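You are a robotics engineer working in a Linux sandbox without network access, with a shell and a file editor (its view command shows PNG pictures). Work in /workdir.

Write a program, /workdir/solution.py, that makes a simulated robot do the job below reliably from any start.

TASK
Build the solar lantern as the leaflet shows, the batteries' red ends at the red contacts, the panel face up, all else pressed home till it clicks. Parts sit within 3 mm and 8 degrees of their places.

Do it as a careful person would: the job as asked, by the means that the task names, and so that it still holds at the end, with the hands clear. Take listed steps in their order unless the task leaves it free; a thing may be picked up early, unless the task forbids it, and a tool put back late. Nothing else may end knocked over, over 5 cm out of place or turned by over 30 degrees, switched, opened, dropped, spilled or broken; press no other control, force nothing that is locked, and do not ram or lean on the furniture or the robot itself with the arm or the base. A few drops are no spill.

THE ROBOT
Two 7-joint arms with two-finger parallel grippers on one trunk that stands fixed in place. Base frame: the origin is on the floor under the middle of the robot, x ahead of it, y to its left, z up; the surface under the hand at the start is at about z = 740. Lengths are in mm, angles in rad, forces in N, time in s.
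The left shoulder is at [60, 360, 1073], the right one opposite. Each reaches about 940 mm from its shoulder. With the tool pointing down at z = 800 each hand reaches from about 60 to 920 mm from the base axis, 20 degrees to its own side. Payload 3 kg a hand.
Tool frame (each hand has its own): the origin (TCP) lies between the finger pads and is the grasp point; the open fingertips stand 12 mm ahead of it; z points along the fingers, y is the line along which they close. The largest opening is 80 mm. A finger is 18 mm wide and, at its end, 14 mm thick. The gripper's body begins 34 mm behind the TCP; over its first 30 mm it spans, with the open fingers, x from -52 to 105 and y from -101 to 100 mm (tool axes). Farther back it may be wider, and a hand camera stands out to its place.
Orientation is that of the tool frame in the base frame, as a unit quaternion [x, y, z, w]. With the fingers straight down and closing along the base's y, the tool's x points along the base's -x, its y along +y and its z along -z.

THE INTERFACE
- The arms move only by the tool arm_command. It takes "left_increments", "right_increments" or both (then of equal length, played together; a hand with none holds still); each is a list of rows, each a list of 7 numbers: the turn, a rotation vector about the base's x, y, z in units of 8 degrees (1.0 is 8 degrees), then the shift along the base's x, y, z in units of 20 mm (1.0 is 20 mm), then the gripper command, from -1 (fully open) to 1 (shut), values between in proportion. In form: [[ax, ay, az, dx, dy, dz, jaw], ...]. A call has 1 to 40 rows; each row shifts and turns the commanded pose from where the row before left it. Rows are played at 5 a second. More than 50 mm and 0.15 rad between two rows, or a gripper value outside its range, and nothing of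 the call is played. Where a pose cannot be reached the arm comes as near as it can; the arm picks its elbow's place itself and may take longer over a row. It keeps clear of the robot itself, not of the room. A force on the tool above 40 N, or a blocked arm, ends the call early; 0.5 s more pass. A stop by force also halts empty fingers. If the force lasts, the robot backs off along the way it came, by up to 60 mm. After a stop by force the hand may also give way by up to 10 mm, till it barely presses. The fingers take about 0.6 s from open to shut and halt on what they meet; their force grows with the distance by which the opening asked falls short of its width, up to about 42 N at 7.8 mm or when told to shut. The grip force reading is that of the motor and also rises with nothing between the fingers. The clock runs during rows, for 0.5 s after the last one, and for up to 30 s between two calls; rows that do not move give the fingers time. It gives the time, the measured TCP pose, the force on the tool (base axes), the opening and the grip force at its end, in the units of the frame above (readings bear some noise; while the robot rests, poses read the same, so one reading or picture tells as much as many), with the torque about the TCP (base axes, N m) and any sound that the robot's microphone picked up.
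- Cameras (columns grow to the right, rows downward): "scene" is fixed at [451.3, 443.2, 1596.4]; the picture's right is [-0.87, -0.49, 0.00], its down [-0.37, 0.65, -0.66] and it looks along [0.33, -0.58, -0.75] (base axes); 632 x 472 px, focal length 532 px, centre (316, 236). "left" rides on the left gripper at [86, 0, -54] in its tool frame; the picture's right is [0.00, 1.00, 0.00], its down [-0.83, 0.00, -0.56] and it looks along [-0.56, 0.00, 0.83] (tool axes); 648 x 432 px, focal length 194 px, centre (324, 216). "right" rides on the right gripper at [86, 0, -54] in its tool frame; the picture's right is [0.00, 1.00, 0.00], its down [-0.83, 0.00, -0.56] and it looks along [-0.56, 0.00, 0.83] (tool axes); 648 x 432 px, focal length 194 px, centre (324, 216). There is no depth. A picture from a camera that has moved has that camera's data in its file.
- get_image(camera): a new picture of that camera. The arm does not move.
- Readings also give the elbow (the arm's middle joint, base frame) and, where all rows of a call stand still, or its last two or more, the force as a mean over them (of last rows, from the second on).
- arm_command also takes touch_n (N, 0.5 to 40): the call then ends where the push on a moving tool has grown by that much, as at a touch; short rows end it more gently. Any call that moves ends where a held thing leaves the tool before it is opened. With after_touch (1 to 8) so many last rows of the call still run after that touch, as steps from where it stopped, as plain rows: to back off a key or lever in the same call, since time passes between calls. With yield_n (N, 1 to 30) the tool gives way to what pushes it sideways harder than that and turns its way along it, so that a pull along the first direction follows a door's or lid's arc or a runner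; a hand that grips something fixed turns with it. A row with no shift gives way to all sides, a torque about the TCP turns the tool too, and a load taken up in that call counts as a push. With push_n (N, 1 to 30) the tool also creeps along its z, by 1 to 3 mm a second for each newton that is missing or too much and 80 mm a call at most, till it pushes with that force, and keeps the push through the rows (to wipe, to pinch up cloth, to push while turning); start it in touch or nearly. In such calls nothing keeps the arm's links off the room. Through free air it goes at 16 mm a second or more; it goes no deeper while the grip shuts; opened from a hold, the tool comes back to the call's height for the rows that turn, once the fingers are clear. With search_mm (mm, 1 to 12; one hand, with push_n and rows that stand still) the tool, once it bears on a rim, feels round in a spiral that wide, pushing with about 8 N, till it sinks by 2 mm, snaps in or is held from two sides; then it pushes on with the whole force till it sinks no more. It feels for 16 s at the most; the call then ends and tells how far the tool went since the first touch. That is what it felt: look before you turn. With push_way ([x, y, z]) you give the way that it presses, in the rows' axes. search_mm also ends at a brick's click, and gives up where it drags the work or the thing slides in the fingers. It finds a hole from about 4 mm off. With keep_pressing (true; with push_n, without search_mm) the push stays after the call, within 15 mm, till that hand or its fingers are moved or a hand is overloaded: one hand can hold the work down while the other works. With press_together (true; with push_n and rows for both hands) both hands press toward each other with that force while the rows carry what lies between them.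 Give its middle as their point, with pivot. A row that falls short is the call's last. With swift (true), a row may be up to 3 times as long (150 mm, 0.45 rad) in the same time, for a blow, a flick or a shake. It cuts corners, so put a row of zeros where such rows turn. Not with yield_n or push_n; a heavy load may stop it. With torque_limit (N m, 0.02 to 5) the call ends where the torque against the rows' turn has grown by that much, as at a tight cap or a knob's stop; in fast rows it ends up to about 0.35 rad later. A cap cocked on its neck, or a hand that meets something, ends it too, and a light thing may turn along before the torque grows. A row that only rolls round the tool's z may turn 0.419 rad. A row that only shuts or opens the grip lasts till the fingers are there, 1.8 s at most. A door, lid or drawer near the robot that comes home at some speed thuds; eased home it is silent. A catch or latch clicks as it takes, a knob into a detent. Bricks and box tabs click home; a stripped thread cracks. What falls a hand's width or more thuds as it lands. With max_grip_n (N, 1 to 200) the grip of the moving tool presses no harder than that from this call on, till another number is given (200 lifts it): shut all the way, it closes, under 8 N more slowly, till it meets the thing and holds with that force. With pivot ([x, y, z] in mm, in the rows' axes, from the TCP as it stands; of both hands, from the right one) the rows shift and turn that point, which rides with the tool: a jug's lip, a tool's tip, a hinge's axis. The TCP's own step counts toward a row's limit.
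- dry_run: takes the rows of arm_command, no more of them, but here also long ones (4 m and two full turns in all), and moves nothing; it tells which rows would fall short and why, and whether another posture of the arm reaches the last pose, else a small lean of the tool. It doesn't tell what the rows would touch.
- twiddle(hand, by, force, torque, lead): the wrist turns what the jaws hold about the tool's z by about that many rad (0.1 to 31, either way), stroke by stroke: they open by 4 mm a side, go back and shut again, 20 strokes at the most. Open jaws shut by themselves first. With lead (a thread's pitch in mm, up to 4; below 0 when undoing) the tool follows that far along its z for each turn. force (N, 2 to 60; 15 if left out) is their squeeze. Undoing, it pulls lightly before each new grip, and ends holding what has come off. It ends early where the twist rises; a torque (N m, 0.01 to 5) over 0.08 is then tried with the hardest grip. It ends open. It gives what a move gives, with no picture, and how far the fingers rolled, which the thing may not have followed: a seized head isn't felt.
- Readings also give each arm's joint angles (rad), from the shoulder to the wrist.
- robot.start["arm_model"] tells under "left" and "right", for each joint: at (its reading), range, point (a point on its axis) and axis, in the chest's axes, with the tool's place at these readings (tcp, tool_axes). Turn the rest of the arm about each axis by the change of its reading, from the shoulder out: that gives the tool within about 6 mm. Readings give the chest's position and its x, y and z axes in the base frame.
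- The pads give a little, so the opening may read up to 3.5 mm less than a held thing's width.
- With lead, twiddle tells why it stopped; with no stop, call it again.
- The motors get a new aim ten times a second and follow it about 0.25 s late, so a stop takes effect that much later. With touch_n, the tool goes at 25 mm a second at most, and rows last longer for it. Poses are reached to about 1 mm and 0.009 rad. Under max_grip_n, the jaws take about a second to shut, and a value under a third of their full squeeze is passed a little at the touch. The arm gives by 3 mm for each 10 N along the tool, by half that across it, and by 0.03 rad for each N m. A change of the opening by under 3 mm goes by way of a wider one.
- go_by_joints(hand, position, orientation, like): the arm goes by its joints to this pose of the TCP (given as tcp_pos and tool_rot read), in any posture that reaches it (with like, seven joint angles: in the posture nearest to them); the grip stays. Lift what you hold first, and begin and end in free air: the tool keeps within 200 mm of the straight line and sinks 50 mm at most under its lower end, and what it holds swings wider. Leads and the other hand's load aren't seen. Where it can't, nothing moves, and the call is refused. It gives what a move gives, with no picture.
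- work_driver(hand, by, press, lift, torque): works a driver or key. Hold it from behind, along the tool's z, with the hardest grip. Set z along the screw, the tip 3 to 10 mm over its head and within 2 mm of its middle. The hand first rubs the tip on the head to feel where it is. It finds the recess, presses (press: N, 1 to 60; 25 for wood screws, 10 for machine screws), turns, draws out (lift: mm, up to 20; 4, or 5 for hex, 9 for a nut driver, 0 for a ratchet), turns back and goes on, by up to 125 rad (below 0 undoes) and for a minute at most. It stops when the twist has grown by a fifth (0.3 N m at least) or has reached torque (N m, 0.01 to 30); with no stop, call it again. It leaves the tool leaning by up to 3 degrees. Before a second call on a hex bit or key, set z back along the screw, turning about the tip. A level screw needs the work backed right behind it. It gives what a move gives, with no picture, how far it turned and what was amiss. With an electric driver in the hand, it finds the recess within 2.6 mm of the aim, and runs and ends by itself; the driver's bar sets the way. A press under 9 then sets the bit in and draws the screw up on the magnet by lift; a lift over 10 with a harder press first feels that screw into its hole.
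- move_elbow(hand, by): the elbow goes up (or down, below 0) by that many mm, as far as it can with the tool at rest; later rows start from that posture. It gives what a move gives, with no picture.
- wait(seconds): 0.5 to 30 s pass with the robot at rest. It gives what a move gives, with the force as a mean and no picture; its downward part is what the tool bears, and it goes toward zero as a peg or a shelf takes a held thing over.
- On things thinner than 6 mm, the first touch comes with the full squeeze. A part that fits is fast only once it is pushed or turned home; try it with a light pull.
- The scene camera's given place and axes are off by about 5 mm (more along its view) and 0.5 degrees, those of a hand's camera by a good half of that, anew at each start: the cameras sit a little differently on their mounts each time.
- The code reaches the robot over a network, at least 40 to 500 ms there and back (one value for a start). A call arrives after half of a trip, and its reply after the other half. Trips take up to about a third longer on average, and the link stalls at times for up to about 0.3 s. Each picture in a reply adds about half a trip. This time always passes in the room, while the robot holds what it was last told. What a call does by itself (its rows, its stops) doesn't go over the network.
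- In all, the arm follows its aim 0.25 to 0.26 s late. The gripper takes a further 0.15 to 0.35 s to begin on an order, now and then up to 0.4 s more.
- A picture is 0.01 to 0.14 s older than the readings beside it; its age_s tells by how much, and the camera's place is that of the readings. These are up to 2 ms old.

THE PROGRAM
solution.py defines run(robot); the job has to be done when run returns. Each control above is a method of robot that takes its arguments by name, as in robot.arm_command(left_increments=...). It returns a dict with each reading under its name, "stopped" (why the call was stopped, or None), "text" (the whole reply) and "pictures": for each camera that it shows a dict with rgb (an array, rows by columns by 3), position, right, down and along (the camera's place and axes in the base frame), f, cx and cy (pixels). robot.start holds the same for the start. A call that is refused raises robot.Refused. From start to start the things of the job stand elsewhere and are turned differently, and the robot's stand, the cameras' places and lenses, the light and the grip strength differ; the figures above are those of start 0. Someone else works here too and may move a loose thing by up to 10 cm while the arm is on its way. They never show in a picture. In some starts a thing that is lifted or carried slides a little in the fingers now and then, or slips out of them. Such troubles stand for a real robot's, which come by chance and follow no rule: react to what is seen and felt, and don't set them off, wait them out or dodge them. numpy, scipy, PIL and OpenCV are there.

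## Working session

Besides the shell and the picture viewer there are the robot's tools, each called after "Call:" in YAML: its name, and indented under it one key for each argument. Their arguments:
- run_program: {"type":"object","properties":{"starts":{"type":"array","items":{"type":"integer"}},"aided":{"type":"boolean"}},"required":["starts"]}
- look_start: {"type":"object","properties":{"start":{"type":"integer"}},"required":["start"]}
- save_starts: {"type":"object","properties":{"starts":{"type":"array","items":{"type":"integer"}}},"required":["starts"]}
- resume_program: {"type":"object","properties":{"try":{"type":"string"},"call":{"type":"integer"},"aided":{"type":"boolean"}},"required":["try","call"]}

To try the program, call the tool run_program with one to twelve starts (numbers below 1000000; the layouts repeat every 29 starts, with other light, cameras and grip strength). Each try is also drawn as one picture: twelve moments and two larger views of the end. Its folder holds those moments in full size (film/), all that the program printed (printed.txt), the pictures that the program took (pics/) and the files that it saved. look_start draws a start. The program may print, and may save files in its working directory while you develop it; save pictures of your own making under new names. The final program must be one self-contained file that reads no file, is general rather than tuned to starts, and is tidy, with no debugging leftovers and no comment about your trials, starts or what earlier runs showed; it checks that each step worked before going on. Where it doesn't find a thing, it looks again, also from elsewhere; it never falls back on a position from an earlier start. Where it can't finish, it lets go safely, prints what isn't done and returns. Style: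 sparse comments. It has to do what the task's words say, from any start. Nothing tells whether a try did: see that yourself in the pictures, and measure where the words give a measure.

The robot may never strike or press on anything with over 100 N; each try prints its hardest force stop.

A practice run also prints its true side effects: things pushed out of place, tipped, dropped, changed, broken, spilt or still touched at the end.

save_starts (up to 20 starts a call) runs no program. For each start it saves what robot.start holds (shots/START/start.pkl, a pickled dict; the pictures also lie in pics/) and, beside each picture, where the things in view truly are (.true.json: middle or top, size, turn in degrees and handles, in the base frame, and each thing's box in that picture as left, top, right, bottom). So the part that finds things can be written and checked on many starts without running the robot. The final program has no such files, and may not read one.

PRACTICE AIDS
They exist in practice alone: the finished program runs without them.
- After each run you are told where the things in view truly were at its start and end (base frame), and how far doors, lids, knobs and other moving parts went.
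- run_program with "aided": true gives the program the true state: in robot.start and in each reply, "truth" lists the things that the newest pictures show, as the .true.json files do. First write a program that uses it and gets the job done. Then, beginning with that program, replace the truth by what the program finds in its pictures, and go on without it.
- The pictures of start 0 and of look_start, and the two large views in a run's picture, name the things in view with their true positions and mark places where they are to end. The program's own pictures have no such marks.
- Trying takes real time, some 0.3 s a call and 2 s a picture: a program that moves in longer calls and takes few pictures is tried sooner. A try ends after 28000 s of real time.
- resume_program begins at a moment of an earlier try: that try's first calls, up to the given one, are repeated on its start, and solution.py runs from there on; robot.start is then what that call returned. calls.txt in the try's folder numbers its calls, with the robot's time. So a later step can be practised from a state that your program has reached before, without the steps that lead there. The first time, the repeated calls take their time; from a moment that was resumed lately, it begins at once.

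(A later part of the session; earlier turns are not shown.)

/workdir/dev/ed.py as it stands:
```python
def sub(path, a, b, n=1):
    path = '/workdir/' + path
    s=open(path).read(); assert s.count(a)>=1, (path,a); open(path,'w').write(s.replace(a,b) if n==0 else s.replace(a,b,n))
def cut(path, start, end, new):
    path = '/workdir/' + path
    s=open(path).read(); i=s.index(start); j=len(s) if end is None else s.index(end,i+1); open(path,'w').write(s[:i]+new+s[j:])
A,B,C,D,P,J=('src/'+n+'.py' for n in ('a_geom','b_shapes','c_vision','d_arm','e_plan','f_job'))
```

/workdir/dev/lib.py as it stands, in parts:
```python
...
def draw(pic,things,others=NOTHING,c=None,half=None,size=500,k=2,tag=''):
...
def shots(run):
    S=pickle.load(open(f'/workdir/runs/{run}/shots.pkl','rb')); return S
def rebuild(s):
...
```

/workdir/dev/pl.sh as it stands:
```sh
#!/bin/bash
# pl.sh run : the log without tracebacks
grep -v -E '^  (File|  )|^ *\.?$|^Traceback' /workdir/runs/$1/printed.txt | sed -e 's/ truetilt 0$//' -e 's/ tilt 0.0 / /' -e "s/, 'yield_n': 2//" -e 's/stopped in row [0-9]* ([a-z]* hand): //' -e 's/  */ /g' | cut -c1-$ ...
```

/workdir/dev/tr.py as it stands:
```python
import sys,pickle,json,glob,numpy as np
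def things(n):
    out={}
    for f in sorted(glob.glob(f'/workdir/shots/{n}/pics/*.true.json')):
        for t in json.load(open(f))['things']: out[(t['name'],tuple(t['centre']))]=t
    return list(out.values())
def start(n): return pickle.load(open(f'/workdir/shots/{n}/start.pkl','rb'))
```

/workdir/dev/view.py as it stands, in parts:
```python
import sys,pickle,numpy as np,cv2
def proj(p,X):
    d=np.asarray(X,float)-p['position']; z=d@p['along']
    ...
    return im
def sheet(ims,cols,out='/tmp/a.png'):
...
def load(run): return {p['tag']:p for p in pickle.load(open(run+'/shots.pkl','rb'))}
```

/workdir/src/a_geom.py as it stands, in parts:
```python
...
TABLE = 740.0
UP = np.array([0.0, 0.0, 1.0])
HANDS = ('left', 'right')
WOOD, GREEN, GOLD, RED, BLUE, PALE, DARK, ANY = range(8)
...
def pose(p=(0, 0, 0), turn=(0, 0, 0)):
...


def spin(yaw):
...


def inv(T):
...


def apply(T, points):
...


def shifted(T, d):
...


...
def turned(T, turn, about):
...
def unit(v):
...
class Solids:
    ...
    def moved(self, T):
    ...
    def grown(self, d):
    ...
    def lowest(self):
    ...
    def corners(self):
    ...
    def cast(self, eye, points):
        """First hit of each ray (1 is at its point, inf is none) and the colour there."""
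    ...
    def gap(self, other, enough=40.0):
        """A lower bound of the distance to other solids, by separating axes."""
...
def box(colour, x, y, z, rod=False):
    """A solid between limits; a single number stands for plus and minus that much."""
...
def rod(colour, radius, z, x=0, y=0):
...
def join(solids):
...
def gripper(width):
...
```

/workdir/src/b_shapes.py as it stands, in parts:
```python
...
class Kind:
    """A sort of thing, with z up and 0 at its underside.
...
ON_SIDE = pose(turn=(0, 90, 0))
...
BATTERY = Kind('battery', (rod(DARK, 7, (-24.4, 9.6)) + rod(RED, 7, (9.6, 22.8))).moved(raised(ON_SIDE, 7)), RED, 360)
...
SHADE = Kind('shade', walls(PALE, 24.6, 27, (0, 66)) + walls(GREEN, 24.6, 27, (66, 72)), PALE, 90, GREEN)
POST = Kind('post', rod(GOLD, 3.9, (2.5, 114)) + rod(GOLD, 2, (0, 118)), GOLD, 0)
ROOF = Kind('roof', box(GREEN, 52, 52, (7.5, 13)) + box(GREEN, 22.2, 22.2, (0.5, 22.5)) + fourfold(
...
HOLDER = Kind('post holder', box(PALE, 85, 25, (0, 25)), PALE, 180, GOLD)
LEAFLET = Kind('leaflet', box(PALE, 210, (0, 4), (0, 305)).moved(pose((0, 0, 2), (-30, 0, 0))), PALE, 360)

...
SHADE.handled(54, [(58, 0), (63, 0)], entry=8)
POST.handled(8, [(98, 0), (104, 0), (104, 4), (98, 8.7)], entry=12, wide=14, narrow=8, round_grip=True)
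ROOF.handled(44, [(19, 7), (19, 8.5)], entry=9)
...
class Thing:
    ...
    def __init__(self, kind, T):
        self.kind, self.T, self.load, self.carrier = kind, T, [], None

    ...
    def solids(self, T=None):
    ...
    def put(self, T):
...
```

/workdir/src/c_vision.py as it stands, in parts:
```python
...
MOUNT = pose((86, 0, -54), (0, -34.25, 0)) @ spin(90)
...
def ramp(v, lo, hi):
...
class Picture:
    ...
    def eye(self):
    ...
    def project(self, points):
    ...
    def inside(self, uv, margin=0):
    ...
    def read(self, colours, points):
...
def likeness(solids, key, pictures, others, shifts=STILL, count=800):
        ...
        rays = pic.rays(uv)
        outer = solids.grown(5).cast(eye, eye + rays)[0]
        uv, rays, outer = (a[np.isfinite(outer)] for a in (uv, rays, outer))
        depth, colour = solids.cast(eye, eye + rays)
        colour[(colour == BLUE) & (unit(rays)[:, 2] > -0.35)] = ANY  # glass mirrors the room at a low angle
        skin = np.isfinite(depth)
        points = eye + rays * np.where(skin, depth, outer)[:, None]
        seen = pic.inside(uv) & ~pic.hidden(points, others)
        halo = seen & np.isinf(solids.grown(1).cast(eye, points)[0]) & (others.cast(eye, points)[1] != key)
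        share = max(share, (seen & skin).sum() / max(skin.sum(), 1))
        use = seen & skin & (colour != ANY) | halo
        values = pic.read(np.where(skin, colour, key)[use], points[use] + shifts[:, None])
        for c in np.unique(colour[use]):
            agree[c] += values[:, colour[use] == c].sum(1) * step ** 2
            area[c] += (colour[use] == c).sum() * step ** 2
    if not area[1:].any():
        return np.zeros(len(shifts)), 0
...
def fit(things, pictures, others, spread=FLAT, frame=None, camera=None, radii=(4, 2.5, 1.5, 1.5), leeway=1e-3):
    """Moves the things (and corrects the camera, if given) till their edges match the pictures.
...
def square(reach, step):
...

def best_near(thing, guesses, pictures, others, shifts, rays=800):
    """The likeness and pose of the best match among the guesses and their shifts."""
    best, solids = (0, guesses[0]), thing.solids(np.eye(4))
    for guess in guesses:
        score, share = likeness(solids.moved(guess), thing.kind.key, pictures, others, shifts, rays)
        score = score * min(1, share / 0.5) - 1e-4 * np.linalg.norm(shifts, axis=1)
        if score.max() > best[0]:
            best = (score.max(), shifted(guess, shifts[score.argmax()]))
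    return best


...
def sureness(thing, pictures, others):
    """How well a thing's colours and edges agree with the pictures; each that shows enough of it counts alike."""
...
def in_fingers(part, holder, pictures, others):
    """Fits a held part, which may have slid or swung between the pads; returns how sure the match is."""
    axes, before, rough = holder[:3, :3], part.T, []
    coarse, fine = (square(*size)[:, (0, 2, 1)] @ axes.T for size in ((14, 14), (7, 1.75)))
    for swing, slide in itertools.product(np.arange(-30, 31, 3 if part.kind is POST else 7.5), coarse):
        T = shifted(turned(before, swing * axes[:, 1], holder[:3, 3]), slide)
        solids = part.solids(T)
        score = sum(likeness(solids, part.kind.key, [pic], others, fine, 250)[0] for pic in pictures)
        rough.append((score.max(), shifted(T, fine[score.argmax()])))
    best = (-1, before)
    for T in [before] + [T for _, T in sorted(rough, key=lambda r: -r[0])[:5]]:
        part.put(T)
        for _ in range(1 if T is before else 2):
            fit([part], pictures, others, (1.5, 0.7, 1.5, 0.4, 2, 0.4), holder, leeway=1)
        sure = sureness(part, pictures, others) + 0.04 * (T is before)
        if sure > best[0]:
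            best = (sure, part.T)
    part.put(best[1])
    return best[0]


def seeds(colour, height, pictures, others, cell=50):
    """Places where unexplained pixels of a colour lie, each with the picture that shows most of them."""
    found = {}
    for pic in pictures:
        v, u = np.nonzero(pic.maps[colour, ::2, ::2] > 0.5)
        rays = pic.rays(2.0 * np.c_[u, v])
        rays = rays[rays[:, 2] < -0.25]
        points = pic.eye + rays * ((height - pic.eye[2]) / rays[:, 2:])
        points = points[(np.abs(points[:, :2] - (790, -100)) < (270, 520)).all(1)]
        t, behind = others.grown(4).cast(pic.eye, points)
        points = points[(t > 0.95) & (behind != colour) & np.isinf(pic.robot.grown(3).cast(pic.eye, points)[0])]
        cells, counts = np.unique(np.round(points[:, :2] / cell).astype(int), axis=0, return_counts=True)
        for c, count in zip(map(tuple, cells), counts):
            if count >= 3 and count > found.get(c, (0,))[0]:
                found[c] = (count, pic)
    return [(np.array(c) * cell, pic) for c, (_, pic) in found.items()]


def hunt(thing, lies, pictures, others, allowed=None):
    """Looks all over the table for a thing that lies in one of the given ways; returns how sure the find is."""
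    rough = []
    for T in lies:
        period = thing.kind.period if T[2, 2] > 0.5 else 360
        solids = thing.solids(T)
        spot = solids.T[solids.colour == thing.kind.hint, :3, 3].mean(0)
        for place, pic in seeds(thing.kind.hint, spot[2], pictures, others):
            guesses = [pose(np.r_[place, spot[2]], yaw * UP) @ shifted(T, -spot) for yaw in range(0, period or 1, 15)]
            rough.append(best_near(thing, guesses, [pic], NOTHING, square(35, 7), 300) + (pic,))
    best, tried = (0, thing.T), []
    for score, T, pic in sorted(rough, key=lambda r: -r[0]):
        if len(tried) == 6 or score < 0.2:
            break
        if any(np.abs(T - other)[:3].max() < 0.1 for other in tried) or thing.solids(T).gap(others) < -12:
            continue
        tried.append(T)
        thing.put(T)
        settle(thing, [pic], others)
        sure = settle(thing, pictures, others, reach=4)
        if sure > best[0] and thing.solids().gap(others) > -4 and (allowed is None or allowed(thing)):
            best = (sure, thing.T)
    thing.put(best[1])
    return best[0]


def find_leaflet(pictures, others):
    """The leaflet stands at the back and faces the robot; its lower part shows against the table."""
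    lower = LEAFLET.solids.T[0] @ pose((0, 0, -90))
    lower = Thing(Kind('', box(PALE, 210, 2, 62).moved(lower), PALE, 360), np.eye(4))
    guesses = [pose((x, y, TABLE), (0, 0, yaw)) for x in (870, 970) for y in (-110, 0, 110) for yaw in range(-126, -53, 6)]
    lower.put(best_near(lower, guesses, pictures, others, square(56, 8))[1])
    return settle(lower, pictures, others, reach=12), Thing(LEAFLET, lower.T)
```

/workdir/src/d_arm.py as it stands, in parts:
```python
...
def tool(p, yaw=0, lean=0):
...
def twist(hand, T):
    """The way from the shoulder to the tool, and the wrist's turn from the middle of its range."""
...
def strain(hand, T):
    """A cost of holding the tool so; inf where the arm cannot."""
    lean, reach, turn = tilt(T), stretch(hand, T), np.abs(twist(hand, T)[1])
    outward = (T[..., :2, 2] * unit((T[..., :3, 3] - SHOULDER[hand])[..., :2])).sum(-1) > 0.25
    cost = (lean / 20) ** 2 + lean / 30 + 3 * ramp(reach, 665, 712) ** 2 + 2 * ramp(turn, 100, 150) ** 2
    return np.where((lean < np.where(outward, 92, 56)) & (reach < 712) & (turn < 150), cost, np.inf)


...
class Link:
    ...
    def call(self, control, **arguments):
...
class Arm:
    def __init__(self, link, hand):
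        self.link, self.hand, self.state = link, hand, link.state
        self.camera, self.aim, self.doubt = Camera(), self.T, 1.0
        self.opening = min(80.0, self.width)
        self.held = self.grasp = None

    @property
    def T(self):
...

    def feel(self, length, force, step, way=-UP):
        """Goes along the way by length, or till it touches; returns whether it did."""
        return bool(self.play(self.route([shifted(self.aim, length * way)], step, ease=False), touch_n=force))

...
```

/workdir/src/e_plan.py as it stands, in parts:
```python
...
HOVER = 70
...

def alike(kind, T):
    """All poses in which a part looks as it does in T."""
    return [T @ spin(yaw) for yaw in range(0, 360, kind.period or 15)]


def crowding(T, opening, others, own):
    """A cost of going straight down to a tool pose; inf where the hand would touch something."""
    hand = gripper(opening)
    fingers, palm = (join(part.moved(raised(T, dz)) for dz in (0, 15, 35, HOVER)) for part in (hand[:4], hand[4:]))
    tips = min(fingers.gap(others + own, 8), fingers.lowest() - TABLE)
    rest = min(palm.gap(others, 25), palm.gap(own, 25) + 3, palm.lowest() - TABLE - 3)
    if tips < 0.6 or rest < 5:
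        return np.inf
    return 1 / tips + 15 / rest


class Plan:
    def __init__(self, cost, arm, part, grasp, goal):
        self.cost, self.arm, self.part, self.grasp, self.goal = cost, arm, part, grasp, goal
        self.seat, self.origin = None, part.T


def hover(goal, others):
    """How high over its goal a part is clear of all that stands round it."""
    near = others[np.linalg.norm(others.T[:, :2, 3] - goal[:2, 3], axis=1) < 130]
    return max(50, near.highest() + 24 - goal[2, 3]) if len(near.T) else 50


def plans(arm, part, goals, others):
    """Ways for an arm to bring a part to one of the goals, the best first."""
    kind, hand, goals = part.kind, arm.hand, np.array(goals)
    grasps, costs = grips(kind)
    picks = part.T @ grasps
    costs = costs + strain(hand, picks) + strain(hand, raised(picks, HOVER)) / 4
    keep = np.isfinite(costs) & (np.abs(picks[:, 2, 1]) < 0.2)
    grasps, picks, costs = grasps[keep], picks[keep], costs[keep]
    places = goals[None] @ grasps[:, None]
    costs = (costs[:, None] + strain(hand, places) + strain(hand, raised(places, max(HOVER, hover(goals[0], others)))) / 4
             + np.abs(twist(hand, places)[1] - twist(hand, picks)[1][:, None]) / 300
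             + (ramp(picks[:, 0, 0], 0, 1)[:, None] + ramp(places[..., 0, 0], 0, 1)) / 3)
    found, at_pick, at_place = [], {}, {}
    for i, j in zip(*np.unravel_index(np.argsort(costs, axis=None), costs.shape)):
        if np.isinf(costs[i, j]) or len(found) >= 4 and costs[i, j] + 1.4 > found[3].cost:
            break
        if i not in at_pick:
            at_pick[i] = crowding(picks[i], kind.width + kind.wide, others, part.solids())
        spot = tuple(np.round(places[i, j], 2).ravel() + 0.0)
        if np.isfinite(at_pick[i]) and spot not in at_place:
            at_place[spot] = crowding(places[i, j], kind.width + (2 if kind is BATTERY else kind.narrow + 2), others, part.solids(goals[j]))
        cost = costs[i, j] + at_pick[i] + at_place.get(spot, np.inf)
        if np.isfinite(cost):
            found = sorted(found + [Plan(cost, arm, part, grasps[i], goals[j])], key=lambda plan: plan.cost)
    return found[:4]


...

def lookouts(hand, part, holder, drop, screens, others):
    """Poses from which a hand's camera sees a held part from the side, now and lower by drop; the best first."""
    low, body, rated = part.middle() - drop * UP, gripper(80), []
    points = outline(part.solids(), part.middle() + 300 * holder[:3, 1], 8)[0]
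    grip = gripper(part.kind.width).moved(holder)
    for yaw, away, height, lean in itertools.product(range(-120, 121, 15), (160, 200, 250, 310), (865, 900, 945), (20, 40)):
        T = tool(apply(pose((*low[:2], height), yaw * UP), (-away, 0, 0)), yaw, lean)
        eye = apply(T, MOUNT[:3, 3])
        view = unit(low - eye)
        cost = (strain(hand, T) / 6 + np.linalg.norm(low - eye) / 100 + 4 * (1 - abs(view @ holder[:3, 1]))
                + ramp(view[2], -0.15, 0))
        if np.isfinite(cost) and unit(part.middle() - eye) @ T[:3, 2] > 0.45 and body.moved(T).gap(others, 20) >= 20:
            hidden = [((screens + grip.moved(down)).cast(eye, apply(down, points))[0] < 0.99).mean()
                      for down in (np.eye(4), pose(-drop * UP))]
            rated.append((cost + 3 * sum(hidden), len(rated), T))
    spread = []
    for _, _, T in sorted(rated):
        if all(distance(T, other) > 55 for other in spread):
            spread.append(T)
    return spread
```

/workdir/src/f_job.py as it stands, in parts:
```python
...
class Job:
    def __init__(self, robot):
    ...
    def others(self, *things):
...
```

```bash
cd /workdir; python3 dev/sm.py 027 | cut -c1-1100
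```

```text
027_start1  |BAlR t |BAr tP* |BAr tP* |LAl tP* |SHlR t |SHr t3*p [shade] t10 [lamp ] tt* |POr !take the post slipped out! h(post a 0.67) |POr h(post a 0.68) |POr h(post a 0.54) t*P |POr h(post a 0.54) |POr tP* |POr h(post a 0.56) |POr tP* !choose no way to bring the post to its place! !choose no way to bring the post to its place! !choose no way to bring the post to its place! !choose no way to bring the post to its place! !choose no way to bring the post to its place! !choose no way to bring the post to its place! !choose no way to bring the post to its place! !choose no way to bring the post to its place! !choose no way to bring the post to its place! !choose no way to bring the post to its place! !choose no way to bring the post to its place! !choose no way to bring the post to its place! !fill no way to bring the post to its place! Not done: post, roof, solar panel, panel frame (no way to bring the post to its place) END 605|566
027_start11  |BAr tP* |BAl tP* |LAl t*P |SHl tt* |POr t*P |POr tP* |POr tP* |POr t*P |ROr t9* |PVr E(-0,2,0) E(-0,3,-0) tt {#296p} C(T,0.54,2.7) [roof ] t10 [shade] t10 [lamp ] t* |FRr t*p [panel] t10 [roof ] t10 [shade] t10 [lamp ] t* PULL [0.3, -0.5, -7.2]['761'] t END 779|754
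027_start12  |BAr tP* |BAr tP* |LAl tP* |SHl tt* |POr tP* |POr t*P |POr tP* |POr tP* |ROr t* |PVr {DROP #265T} !carry the solar panel slipped out! h(solar p 0.75) |PVr slid(-8,5,-3°) E(9,-3,-5) slid(-0,1,4°) t C(T,0.58,1.8) |FRr t*pp {#317*} [panel] t10 [roof ] t10 [shade] t8* {#363p} PULL [0.4, -0.1, -0.2]['756'] t END 654|641
027_start13  |BAr tP* |BAl tP* |LAl tP* |SHl t*p [shade] t10 [lamp ] t* |POr t*P |POr tP* |POr tP* |POr tP* |ROr t4pt6* [roof ] t10 [shade] t10 [lamp ] t* |PVr slid(-13,21,-30°) E(4,18,-18) t C(F,0.44,2.9) !deliver the solar panel is not in its seat! h(solar p 0.00) h(solar p 0.00) h(solar p 0.00) h(solar p 0.00) h(solar p 0.00) h(solar p 0.17) h(solar p 0.07) !search cannot find the solar panel! h(solar p 0.00) h(solar p 0.00) h(solar p 0.00) h(solar p 0.00) h(solar p 0.00) h(solar p 0.00) h(solar p 0.00) !search cannot find the solar panel! h(solar p 0.00) h(solar p 0.00) h(solar p 0.00) h(solar p 0.00) h(solar p 0.00) h(solar p 0.00) h(solar p 0.00) !search cannot find the solar panel! h(solar p 0.00) h(solar p 0.00) h(solar p 0.00) h(solar p 0.00) h(solar p 0.00) h(solar p 0.10) h(solar p 0.06) !search cannot find the solar panel! h(solar p 0.00) h(solar p 0.00) h(solar p 0.00) h(solar p 0.00) h(solar p 0.00) h(solar p 0.12) h(solar p 0.10) !search cannot find the solar panel! h(solar p 0.00) h(solar p 0.00) h(solar p 0.00) h(solar p 0.00) h(solar p 0.00) h(solar p 0.10) h(solar 
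027_start2  |BAr tP* |BAl tP* |LAl tP* |SHl t3* |POr t*P |POr t*P |POr tP* |POr tP* |ROr t4pt3* [roof ] t10 [shade] t10 [lamp ] t* |PVr slid(-8,5,-4°) E(9,2,-6) slid(-16,10,-5°) E(17,2,-12) t C(F,0.37,5.0) !deliver the solar panel is not in its seat! h(solar p 0.00) h(solar p 0.00) h(solar p 0.00) h(solar p 0.00) h(solar p 0.00) h(solar p 0.00) h(solar p 0.00) !search cannot find the solar panel! h(solar p 0.00) h(solar p 0.00) h(solar p 0.00) h(solar p 0.00) h(solar p 0.00) h(solar p 0.00) h(solar p 0.00) !search cannot find the solar panel! h(solar p 0.00) h(solar p 0.00) h(solar p 0.00) h(solar p 0.00) h(solar p 0.00) h(solar p 0.00) h(solar p 0.00) !search cannot find the solar panel! h(solar p 0.00) h(solar p 0.00) h(solar p 0.00) h(solar p 0.00) h(solar p 0.00) h(solar p 0.00) h(solar p 0.00) !search cannot find the solar panel! h(solar p 0.00) h(solar p 0.00) h(solar p 0.00) h(solar p 0.00) h(solar p 0.00) h(solar p 0.00) h(solar p 0.00) !search cannot find the solar panel! h(solar p 0.00) h(solar p 0.00) h(solar p 0.00) h(solar p 0.00) h(solar p 0.00) h(solar p 0.00) h(solar 
027_start7  |BAr tP* |BAlR t !choose no way to bring the battery to its place! !choose no way to bring the battery to its place! !choose no way to bring the battery to its place! !choose no way to bring the battery to its place! !choose no way to bring the battery to its place! !choose no way to bring the battery to its place! !choose no way to bring the battery to its place! !choose no way to bring the battery to its place! !choose no way to bring the battery to its place! !choose no way to bring the battery to its place! !choose no way to bring the battery to its place! !fill no way to bring the battery to its place! Not done: battery, lamp unit, shade, post, post, post, post, roof, solar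 panel, panel frame (no way to bring the battery to its place) END 182|197
```

```bash
cd /workdir; dev/pl.sh 027_start7 200 | sed -n '/FILLED/,$p' | head -24; echo; dev/pl.sh 027_start1 170 | sed -n '/FILLED shade/,$p' | head -24; echo;  dev/pl.sh 027_start12 170 | sed -n '/FILLED roof/,$p' | grep -v "touch_n': [23]" | head -50
```

```text
[97|122] FILLED battery snaps 1 pops 0
[106|130] PLAN battery left last=False cost 8.7 lean 0 to [ 585.1 -115.6 740. ] call 49
[110|133] pic 17 sure 0.98 parts rest at [686.4 159.7 747.5] yaw -85.2 ERR [ 0.4 -0.3 0.5] yaw -0.2
[112|135] pic 18 sure 0.93 parts rest at [686.9 159. 747.5] yaw -85.1 ERR [ 0.9 -1. 0.5] yaw -0.1
[114|137] #55 l {'touch_n': 4} at [682.0, 218.8, 762.6] F [0.1, -0.8, -0.5] w 30.5 
[131|149] watch [(array([ 384.2, -119.7, 865.3]), 0, 40)] worker -92
[131|152] pic 21 foot 0.93 at [ 772.8 -115.9 756.5] yaw -91.7 ERR [-0.2 0.1 0.5] yaw -0.7
[131|152] held 0.81 w 12.5 slid [-0.5 0.1 -1.5] [-0.2 0.4 -0.4] battery at [ 585.2 -116.3 798.4] yaw -91.7 tilt 0.5 ERR [ 0.2 -0.3 1.4] yaw 0.3 truetilt 4
[134|155] #67 l {'touch_n': 2.5} at [585.3, -116.0, 754.0] F [0.7, -1.6, -0.1] w 12.5 touch; t
[145|161] dry right hand would fall short: row 14, 15, 16, 17, 18, 19, 20, 21, 22, 23, 24 (row 14: joint 3, 6, 7 at its end (1 is at the shoulder); short by 13.0 mm and 0.087 rad; another posture of t
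[145|161] dry right hand would fall short: row 14, 15, 16, 17, 18, 19, 20, 21, 22, 23, 24 (row 14: joint 3, 6, 7 at its end (1 is at the shoulder); short by 13.0 mm and 0.087 rad; another posture of t
[145|161] dry right hand would fall short: row 14, 15, 16, 17, 18, 19, 20, 21, 22, 23, 24 (row 14: joint 3, 6, 7 at its end (1 is at the shoulder); short by 12.0 mm and 0.105 rad; another posture of t
[145|162] dry right hand would fall short: row 14, 15, 16, 17, 18, 19, 20, 21, 22, 23 (row 14: joint 3, 6 at its end (1 is at the shoulder); short by 14.0 mm and 0.105 rad; another posture of the arm 
[145|162] TROUBLE in choose no way to bring the battery to its place
no way to bring the battery to its place; trying again
[148|164] dry right hand would fall short: row 14, 15, 16, 17, 18, 19, 20, 21, 22, 23, 24 (row 14: joint 3, 6, 7 at its end (1 is at the shoulder); short by 13.0 mm and 0.087 rad; another posture of t
[148|164] dry right hand would fall short: row 14, 15, 16, 17, 18, 19, 20, 21, 22, 23, 24 (row 14: joint 3, 6, 7 at its end (1 is at the shoulder); short by 13.0 mm and 0.087 rad; another posture of t
[148|164] dry right hand would fall short: row 14, 15, 16, 17, 18, 19, 20, 21, 22, 23, 24 (row 14: joint 3, 6, 7 at its end (1 is at the shoulder); short by 12.0 mm and 0.105 rad; another posture of t
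[148|165] dry right hand would fall short: row 14, 15, 16, 17, 18, 19, 20, 21, 22, 23 (row 14: joint 3, 6 at its end (1 is at the shoulder); short by 14.0 mm and 0.105 rad; another posture of the arm 
[148|165] TROUBLE in choose no way to bring the battery to its place
no way to bring the battery to its place; trying again
[151|167] dry right hand would fall short: row 14, 15, 16, 17, 18, 19, 20, 21, 22, 23, 24 (row 14: joint 3, 6, 7 at its end (1 is at the shoulder); short by 13.0 mm and 0.087 rad; another posture of t
[151|167] dry right hand would fall short: row 14, 15, 16, 17, 18, 19, 20, 21, 22, 23, 24 (row 14: joint 3, 6, 7 at its end (1 is at the shoulder); short by 13.0 mm and 0.087 rad; another posture of t
[151|168] dry right hand would fall short: row 14, 15, 16, 17, 18, 19, 20, 21, 22, 23, 24 (row 14: joint 3, 6, 7 at its end (1 is at the shoulder); short by 12.0 mm and 0.105 rad; another posture of t

[386|371] FILLED shade snaps 5 pops 1
[386|372] PLAN post right last=True cost 6.5 lean 15 to [844.1 -84.8 744. ] call 191
[398|379] pic 48 sure 0.81 post holder at [ 843.7 -309.3 752.5] yaw 118.6 ERR [-0.3 -0.3 0.5] yaw -0.4
[400|381] pic 49 sure 0.75 post holder at [ 843.8 -309.4 752.5] yaw 118.6 ERR [-0.2 -0.4 0.5] yaw -0.4
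[402|383] #198 r {'touch_n': 4} at [815.5, -255.7, 851.3] F [0.1, 0.0, -0.3] w 21.9 
[408|386] TROUBLE in take the post slipped out
the post slipped out; trying again
[413|391] hunt 0.67 post at [1041.9 -194.8 743.9] yaw 5.4 tilt 90.0 ERR [207.9 96.2 -60.1] yaw 0.0
[413|392] PLAN post right last=True cost 6.5 lean 15 to [844.1 -84.8 744. ] call 206
[417|394] hunt 0.68 post at [1040.8 -182.9 743.9] yaw 10.6 tilt 90.0 ERR [219.8 75.1 -60.1] yaw 0.0 truetilt 7
[417|394] pic 51 sure 0.81 post holder at [ 843.7 -309.2 752.5] yaw 118.7 ERR [-0.3 -0.2 0.5] yaw -0.3
[417|395] PLAN post right last=True cost 6.5 lean 15 to [844.1 -84.8 744. ] call 209
[420|397] pic 52 sure 0.82 post holder at [ 843.5 -309.1 752.5] yaw 118.7 ERR [-0.5 -0.1 0.5] yaw -0.3
[421|399] pic 53 sure 0.77 post holder at [ 843.8 -309.2 752.5] yaw 118.6 ERR [-0.2 -0.2 0.5] yaw -0.4
[423|401] #215 r {'touch_n': 4} at [834.9, -291.8, 852.4] F [-0.2, -0.5, 0.3] w 22.1 
[433|409] hunt 0.54 post at [1027.1 -234.8 743.9] yaw 162.6 tilt 90.0 ERR [174.1 91.2 -60.1] yaw 0.0
[433|410] pic 54 sure 0.86 foot at [ 794.7 -118.1 756.5] yaw -100.8 ERR [-0.3 -0.1 0.5] yaw 0.2
[435|412] pic 55 sure 0.86 foot at [ 794.9 -118. 756.5] yaw -100.8 ERR [-0.1 0. 0.5] yaw 0.2
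[442|417] watch [(array([800.9, 68.5, 900.4]), -75, 40)] worker 19
[442|421] pic 57 foot 0.88 at [ 794.8 -118.2 756.5] yaw -100.7 ERR [-0.2 -0.2 0.5] yaw 0.3
[442|421] held 1.00 w 7.4 slid [-0.3 -0.2 0.2] [ 0.1 -0.3 -0. ] post at [843.9 -84.7 936.7] yaw 139.0 tilt 0.2 ERR [-0.1 -0.7 -0.3] yaw -0.0
[446|427] pic 59 foot 0.82 at [ 795.1 -117.9 756.5] yaw -100.5 ERR [0.1 0.1 0.5] yaw 0.5
[446|427] held 0.96 w 7.4 slid [-0.5 -0.1 -0.3] [ 0.1 -0.2 -0. ] post at [844.4 -84. 823.3] yaw 139.0 tilt 0.2 ERR [ 0.4 0. -0.7] yaw 0.0
[449|431] #231 r {'touch_n': 3} at [843.5, -84.6, 848.1] F [-0.3, 0.1, 1.4] w 7.4 snap touch;

[446|452] FILLED roof snaps 9 pops 0
[451|454] PLAN solar panel right last=True cost 1.6 lean 0 to [ 706.7 -109.2 870.3] call 255
[453|457] pic 73 sure 0.98 parts rest at [603.2 128.5 747.5] yaw -98.1 ERR [-0.8 1.5 0.5] yaw 0.9
[455|459] pic 74 sure 0.99 parts rest at [603.6 129.7 747.5] yaw -98.2 ERR [-0.4 2.7 0.5] yaw 0.8
[456|460] #261 r {'touch_n': 4} at [597.6, 85.7, 769.1] F [1.4, 0.3, 0.7] w 59.6 
[463|465] #265 r {} at [688.4, -82.0, 979.0] F [-0.5, -1.4, 0.4] w 0.1 thud the held thing left the tool; the comm
[466|465] TROUBLE in carry the solar panel slipped out
the solar panel slipped out; trying again
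[469|469] hunt 0.75 solar panel at [634.4 10.5 741.5] yaw 168.0 ERR [-1.6 -0.5 0.5] yaw -90.0
[469|470] PLAN solar panel right last=True cost 4.5 lean 0 to [ 706.7 -109.2 870.3] call 270
[472|472] pic 76 sure 0.99 solar panel at [635.9 11. 741.5] yaw 168.1 ERR [-0.1 0. 0.5] yaw -89.9
[475|474] pic 77 sure 0.97 solar panel at [636.1 12.4 741.5] yaw 168.0 ERR [0.1 1.4 0.5] yaw 90.0
[476|476] #276 r {'touch_n': 4} at [636.0, 11.8, 755.7] F [-0.6, -0.3, -1.2] w 60.2 
[489|484] pic 78 sure 0.93 foot at [ 706.7 -109.2 756.5] yaw -109.9 ERR [ 0.7 -0.2 0.5] yaw 0.1
[495|488] watch [(array([757.5, 84.3, 945.8]), -105, 20)] worker -20
[495|491] pic 80 foot 0.90 at [ 706.8 -109.5 756.5] yaw -110.1 ERR [ 0.8 -0.5 0.5] yaw -0.1
[495|491] held 0.79 w 42.8 slid [-7.6 -0.5 5.2] [ 0.3 -3.1 -0.2] solar panel at [ 713.9 -112.3 916. ] yaw 70.3 tilt 3.1 ERR [ 8.9 -3.3 -5. ] yaw -89.7
[498|496] pic 82 foot 0.86 at [ 706.8 -109.3 756.5] yaw -110.0 ERR [ 0.8 -0.3 0.5] yaw -0.0
[498|496] held 0.71 w 42.8 slid [-0.1 -0. 1.1] [ 0. 4.1 -0. ] solar panel at [ 698.1 -106.5 889.9] yaw 69.6 tilt 7.4 ERR [ 0.1 -0.5 -1.1] yaw 89.6 truetilt 3
[506|503] CONFIRM True clicked False sure 0.58 misfit 1.8 solar panel at [ 706.8 -109.3 872.5] yaw 69.1 tilt 2.1 ERR [-0.2 -0.3 0.5] yaw -89.9
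[506|503] FILLED solar panel snaps 9 pops 0
[513|506] PLAN panel frame right last=True cost 1.8 lean 0 to [ 706.6 -109.4 860.5] call 296
[517|509] pic 85 sure 0.87 panel frame at [ 704.5 -434.8 748.5] yaw 25.7 ERR [0.5 0.2 0.5] yaw 0.7
[519|511] pic 86 sure 0.94 panel frame at [ 704.8 -435.2 748.5] yaw 25.7 ERR [ 0.8 -0.2 0.5] yaw 0.7
[520|513] #302 r {'touch_n': 4} at [704.5, -435.6, 758.6] F [-0.3, 0.2, 0.3] w 72.1 
[531|522] pic 87 sure 0.85 foot at [ 706.2 -109.2 756.5] yaw -110.0 ERR [ 0.2 -0.2 0.5] yaw 0.0
[536|527] watch [(array([553.5, -68.3, 945.7]), -15, 40)] worker 70
[536|529] pic 89 foot 0.86 at [ 706.4 -109.2 756.5] yaw -109.9 ERR [ 0.4 -0.2 0.5] yaw 0.1
[536|529] held 0.94 w 57.8 slid [ 0.1 -0.3 -1. ] [-0.5 0.4 -0.2] panel frame at [ 707.1 -109.7 920. ] yaw 70.3 tilt 0.5 ERR [0.1 0.3 1. ] yaw 0.3
[539|535] pic 91 foot 0.91 at [ 706.4 -109.1 756.5] yaw -109.9 ERR [ 0.4 -0.1 0.5] yaw 0.1
[539|535] held 0.89 w 57.8 slid [ 0.1 -0. -0.4] [-0.5 0.3 -0.4] panel frame at [ 706.3 -108.4 891.6] yaw 70.4 tilt 0.2 ERR [0.3 0.6 0.6] yaw 0.4
[546|542] #317 r {} at [706.2, -109.0, 876.6] F [0.6, -0.5, 0.1] w 67.2 snap 
[550|544] THUMB panel frame 3.5
[579|570] THUMB roof 3.5
[605|595] THUMB shade 3.5
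[627|615] FILLED panel frame snaps 12 pops 2
[627|615] PULLTEST
[637|623] #363 r {} at [705.2, -110.0, 876.6] F [0.2, 0.5, 1.3] w 57.7 pop 
[641|629] PULL [0.4, -0.1, -0.2] [(' foot', 756.0), ('panel', 878.0), ('ttery', 767.0), ('ttery', 767.0), (' unit', 790.0), ('shade', 824.0), (' post', 803.0), (' post', 
[654|641] END pictures 93 calls 370
```

```bash
cd /workdir; export OMP_NUM_THREADS=1; cat > /tmp/t.py <<'E'
exec(open('/workdir/dev/lib.py').read())
S=shots('027_start7')
for i in (0,5,16,22,-1):
    if i<len(S): st=S[i]['state']; print(i,S[i]['tag'],[ (k,st[k]) for k in st if 'joint' in k or 'elbow' in k or 'tcp' in k])
import pickle
am=pickle.load(open('/workdir/shots/0/start.pkl','rb'))['arm_model']
for h in HANDS:
    print(h)
    for k,v in am[h].items():
        if isinstance(v,list) and isinstance(v[0],dict):
            for j in v: print('  ',j)
        else: print('  ',k,v)
S=shots('027_start1'); ims=[]
for i in (50,51,52):
    p=rebuild(S[i]); ims.append(draw(p,[],k=1,tag=p.tag))
S=shots('027_start12')
for i in (75,):
    p=rebuild(S[i]); ims.append(draw(p,[],k=1,tag=p.tag))
sheet(ims,2)
E
python3 /tmp/t.py | cut -c1-420; grep -m1 "dry right" runs/027_start7/printed.txt
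```

```text
0 0_survey [('left_tcp_pos', [680.3, 79.8, 949.8]), ('left_joint angles', [0.284, 0.531, 0.166, 1.646, -0.103, 0.977, -0.927]), ('left_elbow', [275.1, 283.4, 1303.1]), ('right_tcp_pos', [428.4, -480.1, 1010.1]), ('right_joint angles', [-0.152, -0.415, -0.164, 2.663, -0.086, 0.89, -0.25]), ('right_elbow', [5.8, -363.2, 1397.3]), ("right joints allow a turn about the tool's z of", [3.142, -4.189]), ("left joints allow 
5 5_survey [('left_tcp_pos', [429.3, 419.6, 1010.7]), ('left_joint angles', [0.319, -0.508, -0.483, 2.691, -0.283, 0.932, 0.063]), ('left_elbow', [-13.1, 423.5, 1382.2]), ('right_tcp_pos', [681.4, -230.4, 950.1]), ('right_joint angles', [0.11, 0.393, 0.105, 1.859, -0.052, 0.894, 1.265]), ('right_elbow', [254.6, -331.2, 1332.1]), ("right joints allow a turn about the tool's z of", [0.873, -5.411]), ("left joints allow
16 16_insert [('left_tcp_pos', [477.6, -121.0, 864.7]), ('left_joint angles', [0.819, 0.492, 0.096, 2.025, -1.358, 0.585, 2.061]), ('left_elbow', [206.1, 193.2, 1312.2]), ('right_tcp_pos', [788.3, -113.3, 799.4]), ('right_joint angles', [0.229, 1.194, 0.293, 0.883, -0.527, 1.225, -0.97]), ('right_elbow', [369.9, -262.4, 1116.1]), ("right joints allow a turn about the tool's z of", [1.92, -2.793]), ("left joints allow
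-1 21_deliver [('left_tcp_pos', [585.1, -115.8, 803.8]), ('left_joint angles', [0.279, 0.951, 0.579, 1.485, -0.614, 0.89, -0.546]), ('left_elbow', [331.2, 235.3, 1200.8]), ('right_tcp_pos', [384.2, -119.7, 865.3]), ('right_joint angles', [-1.035, -0.497, 2.128, 2.906, 0.656, -0.386, 0.56]), ('right_elbow', [22.1, -162.3, 1330.4]), ("right joints allow a turn about the tool's z of", [1.92, -5.76]), ("left joints allow
left
   at [0.48066, -0.05219, 0.10577, 2.315, 0.00733, 0.8786, 0.58172]
   range [[-2.86234, 2.86234], [-1.72788, 1.72788], [-2.86234, 2.86234], [0.10472, 3.03687], [-2.86234, 2.86234], [-0.57596, 3.12414], [-3.64774, 2.07694]]
   point [[60.0, 360.0, 0.0], [60.0, 360.0, 0.0], [45.4, 367.6, 315.6], [114.0, 322.0, 319.8], [404.7, 130.1, 138.3], [404.7, 130.1, 138.3], [478.2, 81.8, 31.3]]
   axis [[0.0, 0.0, -1.0], [0.4624, 0.8867, 0.0], [0.0462, -0.0241, -0.9986], [0.5533, 0.833, 0.0055], [-0.6432, 0.423, 0.6383], [0.5494, 0.8356, -0.0002], [0.0001, 0.0001, 1.0]]
   slides [False, False, False, False, False, False, False]
   tcp [478.2, 81.8, -68.7]
   tool_axes [[-1.0, -0.0001, 0.0001], [-0.0001, 1.0, -0.0001], [-0.0001, -0.0001, -1.0]]
right
   at [0.04311, -0.04887, 0.02583, 2.35951, 0.00175, 0.83078, 0.06772]
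   range [[-2.86234, 2.86234], [-1.72788, 1.72788], [-2.86234, 2.86234], [0.10472, 3.03687], [-2.86234, 2.86234], [-0.57596, 3.12414], [-3.64774, 2.07694]]
   point [[60.0, -360.0, 0.0], [60.0, -360.0, 0.0], [44.6, -360.7, 315.6], [126.8, -355.0, 319.6], [465.2, -331.9, 121.7], [465.2, -331.9, 121.7], [553.0, -326.0, 14.7]]
   axis [[0.0, 0.0, 1.0], [-0.0431, 0.9991, 0.0], [-0.0488, -0.0021, 0.9988], [-0.0688, 0.9976, -0.0013], [0.7369, 0.0499, -0.6742], [-0.0676, 0.9977, 0.0], [0.0001, 0.0, -1.0]]
   slides [False, False, False, False, False, False, False]
   tcp [553.1, -326.0, -85.3]
   tool_axes [[-1.0, 0.0, -0.0001], [0.0, 1.0, 0.0], [0.0001, 0.0, -1.0]]
[145|161] dry right hand would fall short: row 14, 15, 16, 17, 18, 19, 20, 21, 22, 23, 24 (row 14: joint 3, 6, 7 at its end (1 is at the shoulder); short by 13.0 mm and 0.087 rad; another posture of the arm reaches
```

View /tmp/a.png

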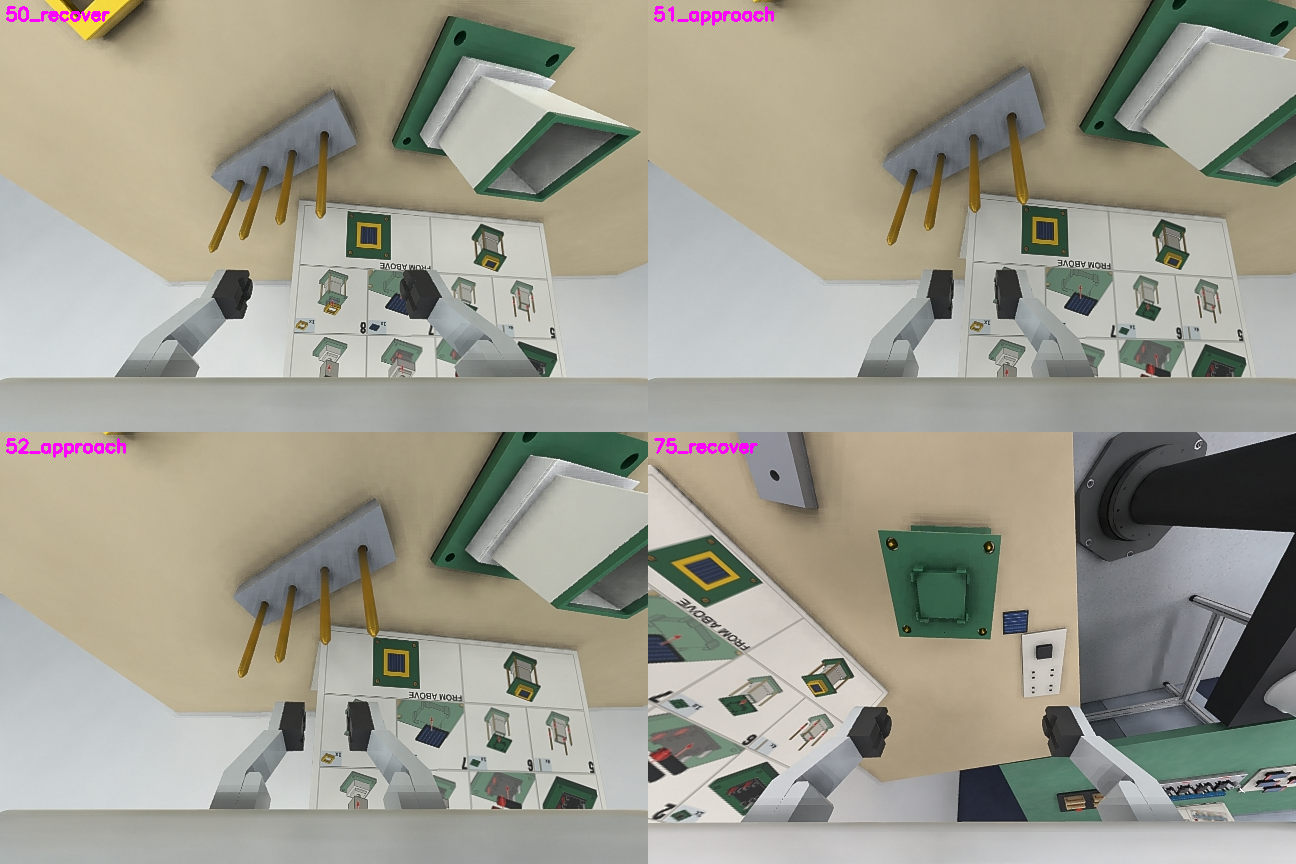

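```bash
cd /workdir; python3 - <<'E'
exec(open('/workdir/dev/ed.py').read())
# ---- shapes
sub(B,"LEAFLET = Kind('leaflet', box(PALE,","LEAFLET = Kind('leaflet', box(ANY,")
sub(B,"POST = Kind('post', rod(GOLD, 3.9, (2.5, 114))","POST = Kind('post', rod(GOLD, 3.9, (3.5, 114.5))")
sub(B,"[(98, 0), (104, 0), (104, 4), (98, 8.7)]","[(98, 0), (104, 0), (104, 4), (98, 8.7), (108, 8.7), (78, 8.7), (59, 8.7)]")
sub(B,"self.kind, self.T, self.load, self.carrier = kind, T, [], None","self.kind, self.T, self.load, self.carrier, self.clicked = kind, T, [], None, False")
# ---- vision
sub(C,"(others.cast(eye, points)[1] != key)","~np.isin(others.cast(eye, points)[1], (key, ANY))")
sub(C,"(t > 0.95) & (behind != colour)","(t > 0.95) & ~np.isin(behind, (colour, ANY))")
sub(C,"points = points[(np.abs(points[:, :2] - (790, -100)) < (270, 520)).all(1)]","points = points[on_table(points)]")
sub(C,'''def seeds(''','''def on_table(points):
    return (np.abs(points[..., :2] - (790, -100)) < (270, 520)).all(-1)


def seeds(''')
sub(C,'''def best_near(''','''def cube(reach, step):
    return np.concatenate([square(reach, step) + dz * UP for dz in np.unique(square(reach, step))])


def best_near(''')
sub(C,'''    axes, before, rough = holder[:3, :3], part.T, []
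''','''    axes, before, rough = holder[:3, :3], part.T, []
    pads = box(DARK, 9, part.kind.width / 2, (-6, 12)).moved(holder)
''')
sub(C,'''        rough.append((score.max(), shifted(T, fine[score.argmax()])))
''','''        T = shifted(T, fine[score.argmax()])
        rough.append((score.max() * (part.solids(T).gap(pads) < 1), T))
''')
sub(C,'''        if sure > best[0]:
            best = (sure, part.T)
    part.put(best[1])
    return best[0]
''','''        if sure > best[0] and (T is before or part.solids().gap(pads) < 0):
            best = (sure, part.T)
    part.put(best[1])
    return best[0]
''')
sub(C,"def hunt(thing, lies, pictures, others, allowed=None):","def hunt(thing, lies, pictures, others, reach=np.inf):")
sub(C,'''    """Looks all over the table for a thing that lies in one of the given ways; returns how sure the find is."""
    rough = []
''','''    """Looks within reach of its old place for a thing that lies in one of the given ways; returns how sure the find is."""
    rough, old = [], thing.middle()
''')
sub(C,'''            guesses = [pose(np.r_[place, spot[2]], yaw * UP)''','''            if np.linalg.norm(place - old[:2]) > reach + 90:
                continue
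            guesses = [pose(np.r_[place, spot[2]], yaw * UP)''')
sub(C,"(allowed is None or allowed(thing))","np.linalg.norm(thing.middle() - old) < reach")
sub(C,"    best, tried = (0, thing.T), []\n","    best, tried = (0, thing.T), []\n")
sub(C,'''def find_leaflet(''','''def strays(kind, pictures, others):
    """Places in space where the pictures agree on a colour that no known thing explains; the likeliest first."""
    points = np.mgrid[520:1040:5, -600:420:5, TABLE + 2:TABLE + 160:5].reshape(3, -1).T
    votes = np.zeros(len(points))
    for pic in pictures:
        uv = np.mgrid[0:pic.size[0]:2, 0:pic.size[1]:2].reshape(2, -1).T
        rays, known = pic.rays(uv), others.grown(2) + pic.robot.grown(3)
        depth, colour = map(np.concatenate, zip(*(known.cast(pic.eye, pic.eye + r) for r in np.array_split(rays, 60))))
        table = (rays[:, 2] < 0) & on_table(pic.eye + rays * (TABLE - pic.eye[2]) / (rays[:, 2:] + 1e-9))
        shown = cv2.dilate(pic.maps[kind.hint], np.ones((3, 3)))[uv[:, 1], uv[:, 0]] > 0.5
        vote = np.where(shown, (table | np.isfinite(depth)) & ~np.isin(colour, (kind.hint, ANY)), -0.7)
        q, away = pic.project(points), apply(inv(pic.T), points)[:, 2]
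        seen = np.nonzero(pic.inside(q, 1) & (away > 20))[0]
        pixel = (np.round(q[seen] / 2) @ (np.ceil(pic.size[1] / 2), 1)).astype(int)
        votes[seen] += vote[pixel] * (away[seen] < depth[pixel] + 3)
    points, votes, places = points[votes > 1.2], votes[votes > 1.2] ** 3, []
    size = np.linalg.norm(np.ptp(kind.solids.corners(), axis=0)) / 2
    while len(points) and len(places) < 3:
        tops = points[np.argsort(-votes)[:2000:max(1, min(len(points), 2000) // 100)]]
        near = np.linalg.norm(tops[:, None] - points, axis=2) < size
        near = near[(near @ votes).argmax()]
        places.append(np.average(points[near], axis=0, weights=votes[near]))
        far = np.linalg.norm(points - places[-1], axis=1) > size + 10
        points, votes = points[far & ~near], votes[far & ~near]
    return places


def attitudes(kind):
    """Turns all round, about 15 degrees apart, without those that look alike."""
    rolls = range(0, 90, 15) if kind.period in (90, 180) else [0]
    for lean in range(0, 91 if kind is POST else 181, 15):
        for yaw in np.linspace(0, 360, max(1, round(24 * np.sin(np.radians(lean)))), endpoint=False):
            T = spin(yaw) @ pose(turn=(0, lean, 0))
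            yield from [T @ inv(ON_SIDE)] if kind is BATTERY else (T @ spin(roll) for roll in rolls)


def tumbled(part, place, guesses, pictures, others):
    """Finds how a part lies about a place, in any attitude or as guessed; returns how sure the find is."""
    middle = inv(pose(apply(inv(part.T), part.middle())))
    turns = [np.zeros(3), *np.eye(3), *-np.eye(3)]
    poses = [pose(place) @ T @ middle for T in attitudes(part.kind)]
    ranked = [best_near(part, [T], pictures, others, cube(18, 6), 120) for T in poses]
    for count, size in ((40, 9), (20, 6), (12, 4), (8, 2)):
        ranked = [best_near(part, [turned(T, size * turn, (T @ inv(middle))[:3, 3]) for turn in turns], pictures, others,
                            cube(size, size / 2), 300) for _, T in sorted(ranked, key=lambda r: -r[0])[:count]]
    best = (0, part.T)
    for T in guesses + [T for _, T in ranked]:
        part.put(T)
        for _ in range(2):
            fit([part], pictures, others, (3, 3, 3, 4, 4, 4), leeway=0.5)
        room = min(part.solids().gap(others), part.solids().lowest() - TABLE)
        sure = sureness(part, pictures, others) - 0.3 * ramp(abs(room), 2, 8)
        if sure > best[0]:
            best = (sure, part.T)
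    part.put(best[1])
    return best[0]


def read_lines(panel, pictures):
    """Turns the panel's pose by a quarter if the bright lines on its face run the other way."""
    grid, contrast = square(17, 0.5) + 3 * UP, np.zeros(2)
    for pic in pictures:
        face = cv2.remap(pic.image.mean(2), pic.project(apply(panel.T, grid)).astype(np.float32).reshape(69, 69, 2),
                         None, cv2.INTER_LINEAR)
        contrast += [np.median(np.abs(np.diff(np.median(face, axis)))) for axis in (0, 1)]
    if contrast[1] > contrast[0]:
        panel.put(panel.T @ spin(90))


def find_leaflet(''')
# ---- arm
sub(D,'''    return np.where((lean < np.where(outward, 92, 56)) & (reach < 712) & (turn < 150), cost, np.inf)''',
'''    cost = cost + 3 * ramp(-reach, -380, -300) ** 2
    return np.where((lean < np.where(outward, 92, 56)) & (reach > 300) & (reach < 712) & (turn < 150), cost, np.inf)''')
sub(D,'''        self.held = self.grasp = None
''','''        self.held = self.grasp = None
        self.posture = self.state[hand + '_joint angles']
''')
sub(D,'''    def feel(''','''    def folded(self):
        """Whether the elbow or the forearm has swung far round."""
        return np.abs(np.subtract(self.state[self.hand + '_joint angles'], self.posture)[[2, 4]]).max() > 1.2

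    def unfold(self, T):
        """Goes by the joints to a pose in free air, in the posture of the start."""
        self.link.call('go_by_joints', hand=self.hand, position=T[:3, 3].tolist(),
                       orientation=Rotation.from_matrix(T[:3, :3]).as_quat().tolist(), like=list(self.posture))
        self.aim, self.doubt = self.T, 3.0

    def feel(''')
# ---- planning
cut(P,'def alike(','class Plan','''def alike(kind, T):
    """All poses in which a part looks as it does in T."""
    return [T @ spin(yaw) for yaw in range(0, 360, kind.period or 15)]


def backed(T, length):
    """The tool drawn back upwards, along the faces of its pads."""
    return shifted(T, length * unit(UP - T[2, 1] * T[:3, 1]))


def crowding(T, opening, others, own):
    """A cost of going down to a tool pose; inf where the hand would touch something."""
    hand = gripper(opening)
    fingers, palm = (join(part.moved(backed(T, dz)) for dz in (0, 15, 35, HOVER)) for part in (hand[:4], hand[4:]))
    tips = min(fingers.gap(others + own, 8), fingers.lowest() - TABLE)
    rest = min(palm.gap(others, 25), palm.gap(own, 25) + 3, palm.lowest() - TABLE - 3)
    if tips < 0.6 or rest < 5:
        return np.inf
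    return 1 / tips + 15 / rest


def taking(T, part, others):
    """The cost of taking a part at a tool pose, and the opening for it."""
    kind = part.kind
    if not part.carrier and gripper(kind.width)[:4].moved(T).gap(others, 1) < 0.3:
        return np.inf, 0
    return min((crowding(T, kind.width + wide, others, part.solids()) + extra, kind.width + wide)
               for wide, extra in ((kind.wide, 0), (6, 2)))


''')
sub(P,'''    def __init__(self, cost, arm, part, grasp, goal):
        self.cost, self.arm, self.part, self.grasp, self.goal = cost, arm, part, grasp, goal
''','''    def __init__(self, cost, arm, part, grasp, opening, goal):
        self.cost, self.arm, self.part, self.grasp, self.opening, self.goal = cost, arm, part, grasp, opening, goal
''')
sub(P,'''    keep = np.isfinite(costs) & (np.abs(picks[:, 2, 1]) < 0.2)
''','''    costs = costs + 8 * np.abs(picks[:, 2, 1])
    keep = np.isfinite(costs) & (np.abs(picks[:, 2, 1]) < 0.75) & (picks[:, 2, 3] > TABLE + 5)
''')
sub(P,"at_pick[i] = crowding(picks[i], kind.width + kind.wide, others, part.solids())","at_pick[i] = taking(picks[i], part, others)")
sub(P,"if np.isfinite(at_pick[i]) and spot not in at_place:","if np.isfinite(at_pick[i][0]) and spot not in at_place:")
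sub(P,"cost = costs[i, j] + at_pick[i] + at_place","cost = costs[i, j] + at_pick[i][0] + at_place")
sub(P,"Plan(cost, arm, part, grasps[i], goals[j])","Plan(cost, arm, part, grasps[i], at_pick[i][1], goals[j])")
sub(P,'''def lookouts(''','''def viewpoints(hand, place, others):
    """A few poses from which a hand's camera sees a place from different sides."""
    rated, body = [], gripper(80)
    points = place + np.array([(x, y, 6) for x, y, _ in square(15, 15)])
    for yaw, away, height, lean in itertools.product(range(-180, 180, 15), (0, 60, 120, 200), (890, 925, 970), (0, 20, 40)):
        T = tool(apply(pose((*place[:2], height), yaw * UP), (-away, 0, 0)), yaw, lean)
        camera = T @ MOUNT
        view = unit(place - camera[:3, 3])
        cost = strain(hand, T) / 6 + np.linalg.norm(place - camera[:3, 3]) / 100 + 3 * ramp(view[2], -0.65, -0.3)
        if np.isfinite(cost) and view @ camera[:3, 2] > 0.85 and body.moved(T).gap(others, 25) >= 25:
            rated.append((cost + 4 * (others.cast(camera[:3, 3], points)[0] < 0.95).mean(), view, T))
    chosen = []
    while rated and len(chosen) < 4:
        chosen.append(min(rated, key=lambda r: r[0] + sum(3 * ramp(r[1] @ c[1], 0.5, 1) ** 2 for c in chosen)))
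        rated = [r for r in rated if r[1] @ chosen[-1][1] < 0.97]
    return sorted((T for _, _, T in chosen), key=lambda T: twist(hand, T)[1])


def lookouts(''')
E
sed -n '/def search/,/# ---- choosing/p' src/f_job.py | head -3
```

```text
    def search(self, thing, pictures):
        """Finds a thing wherever it lies, if need be from other places."""
        before = thing.T
```

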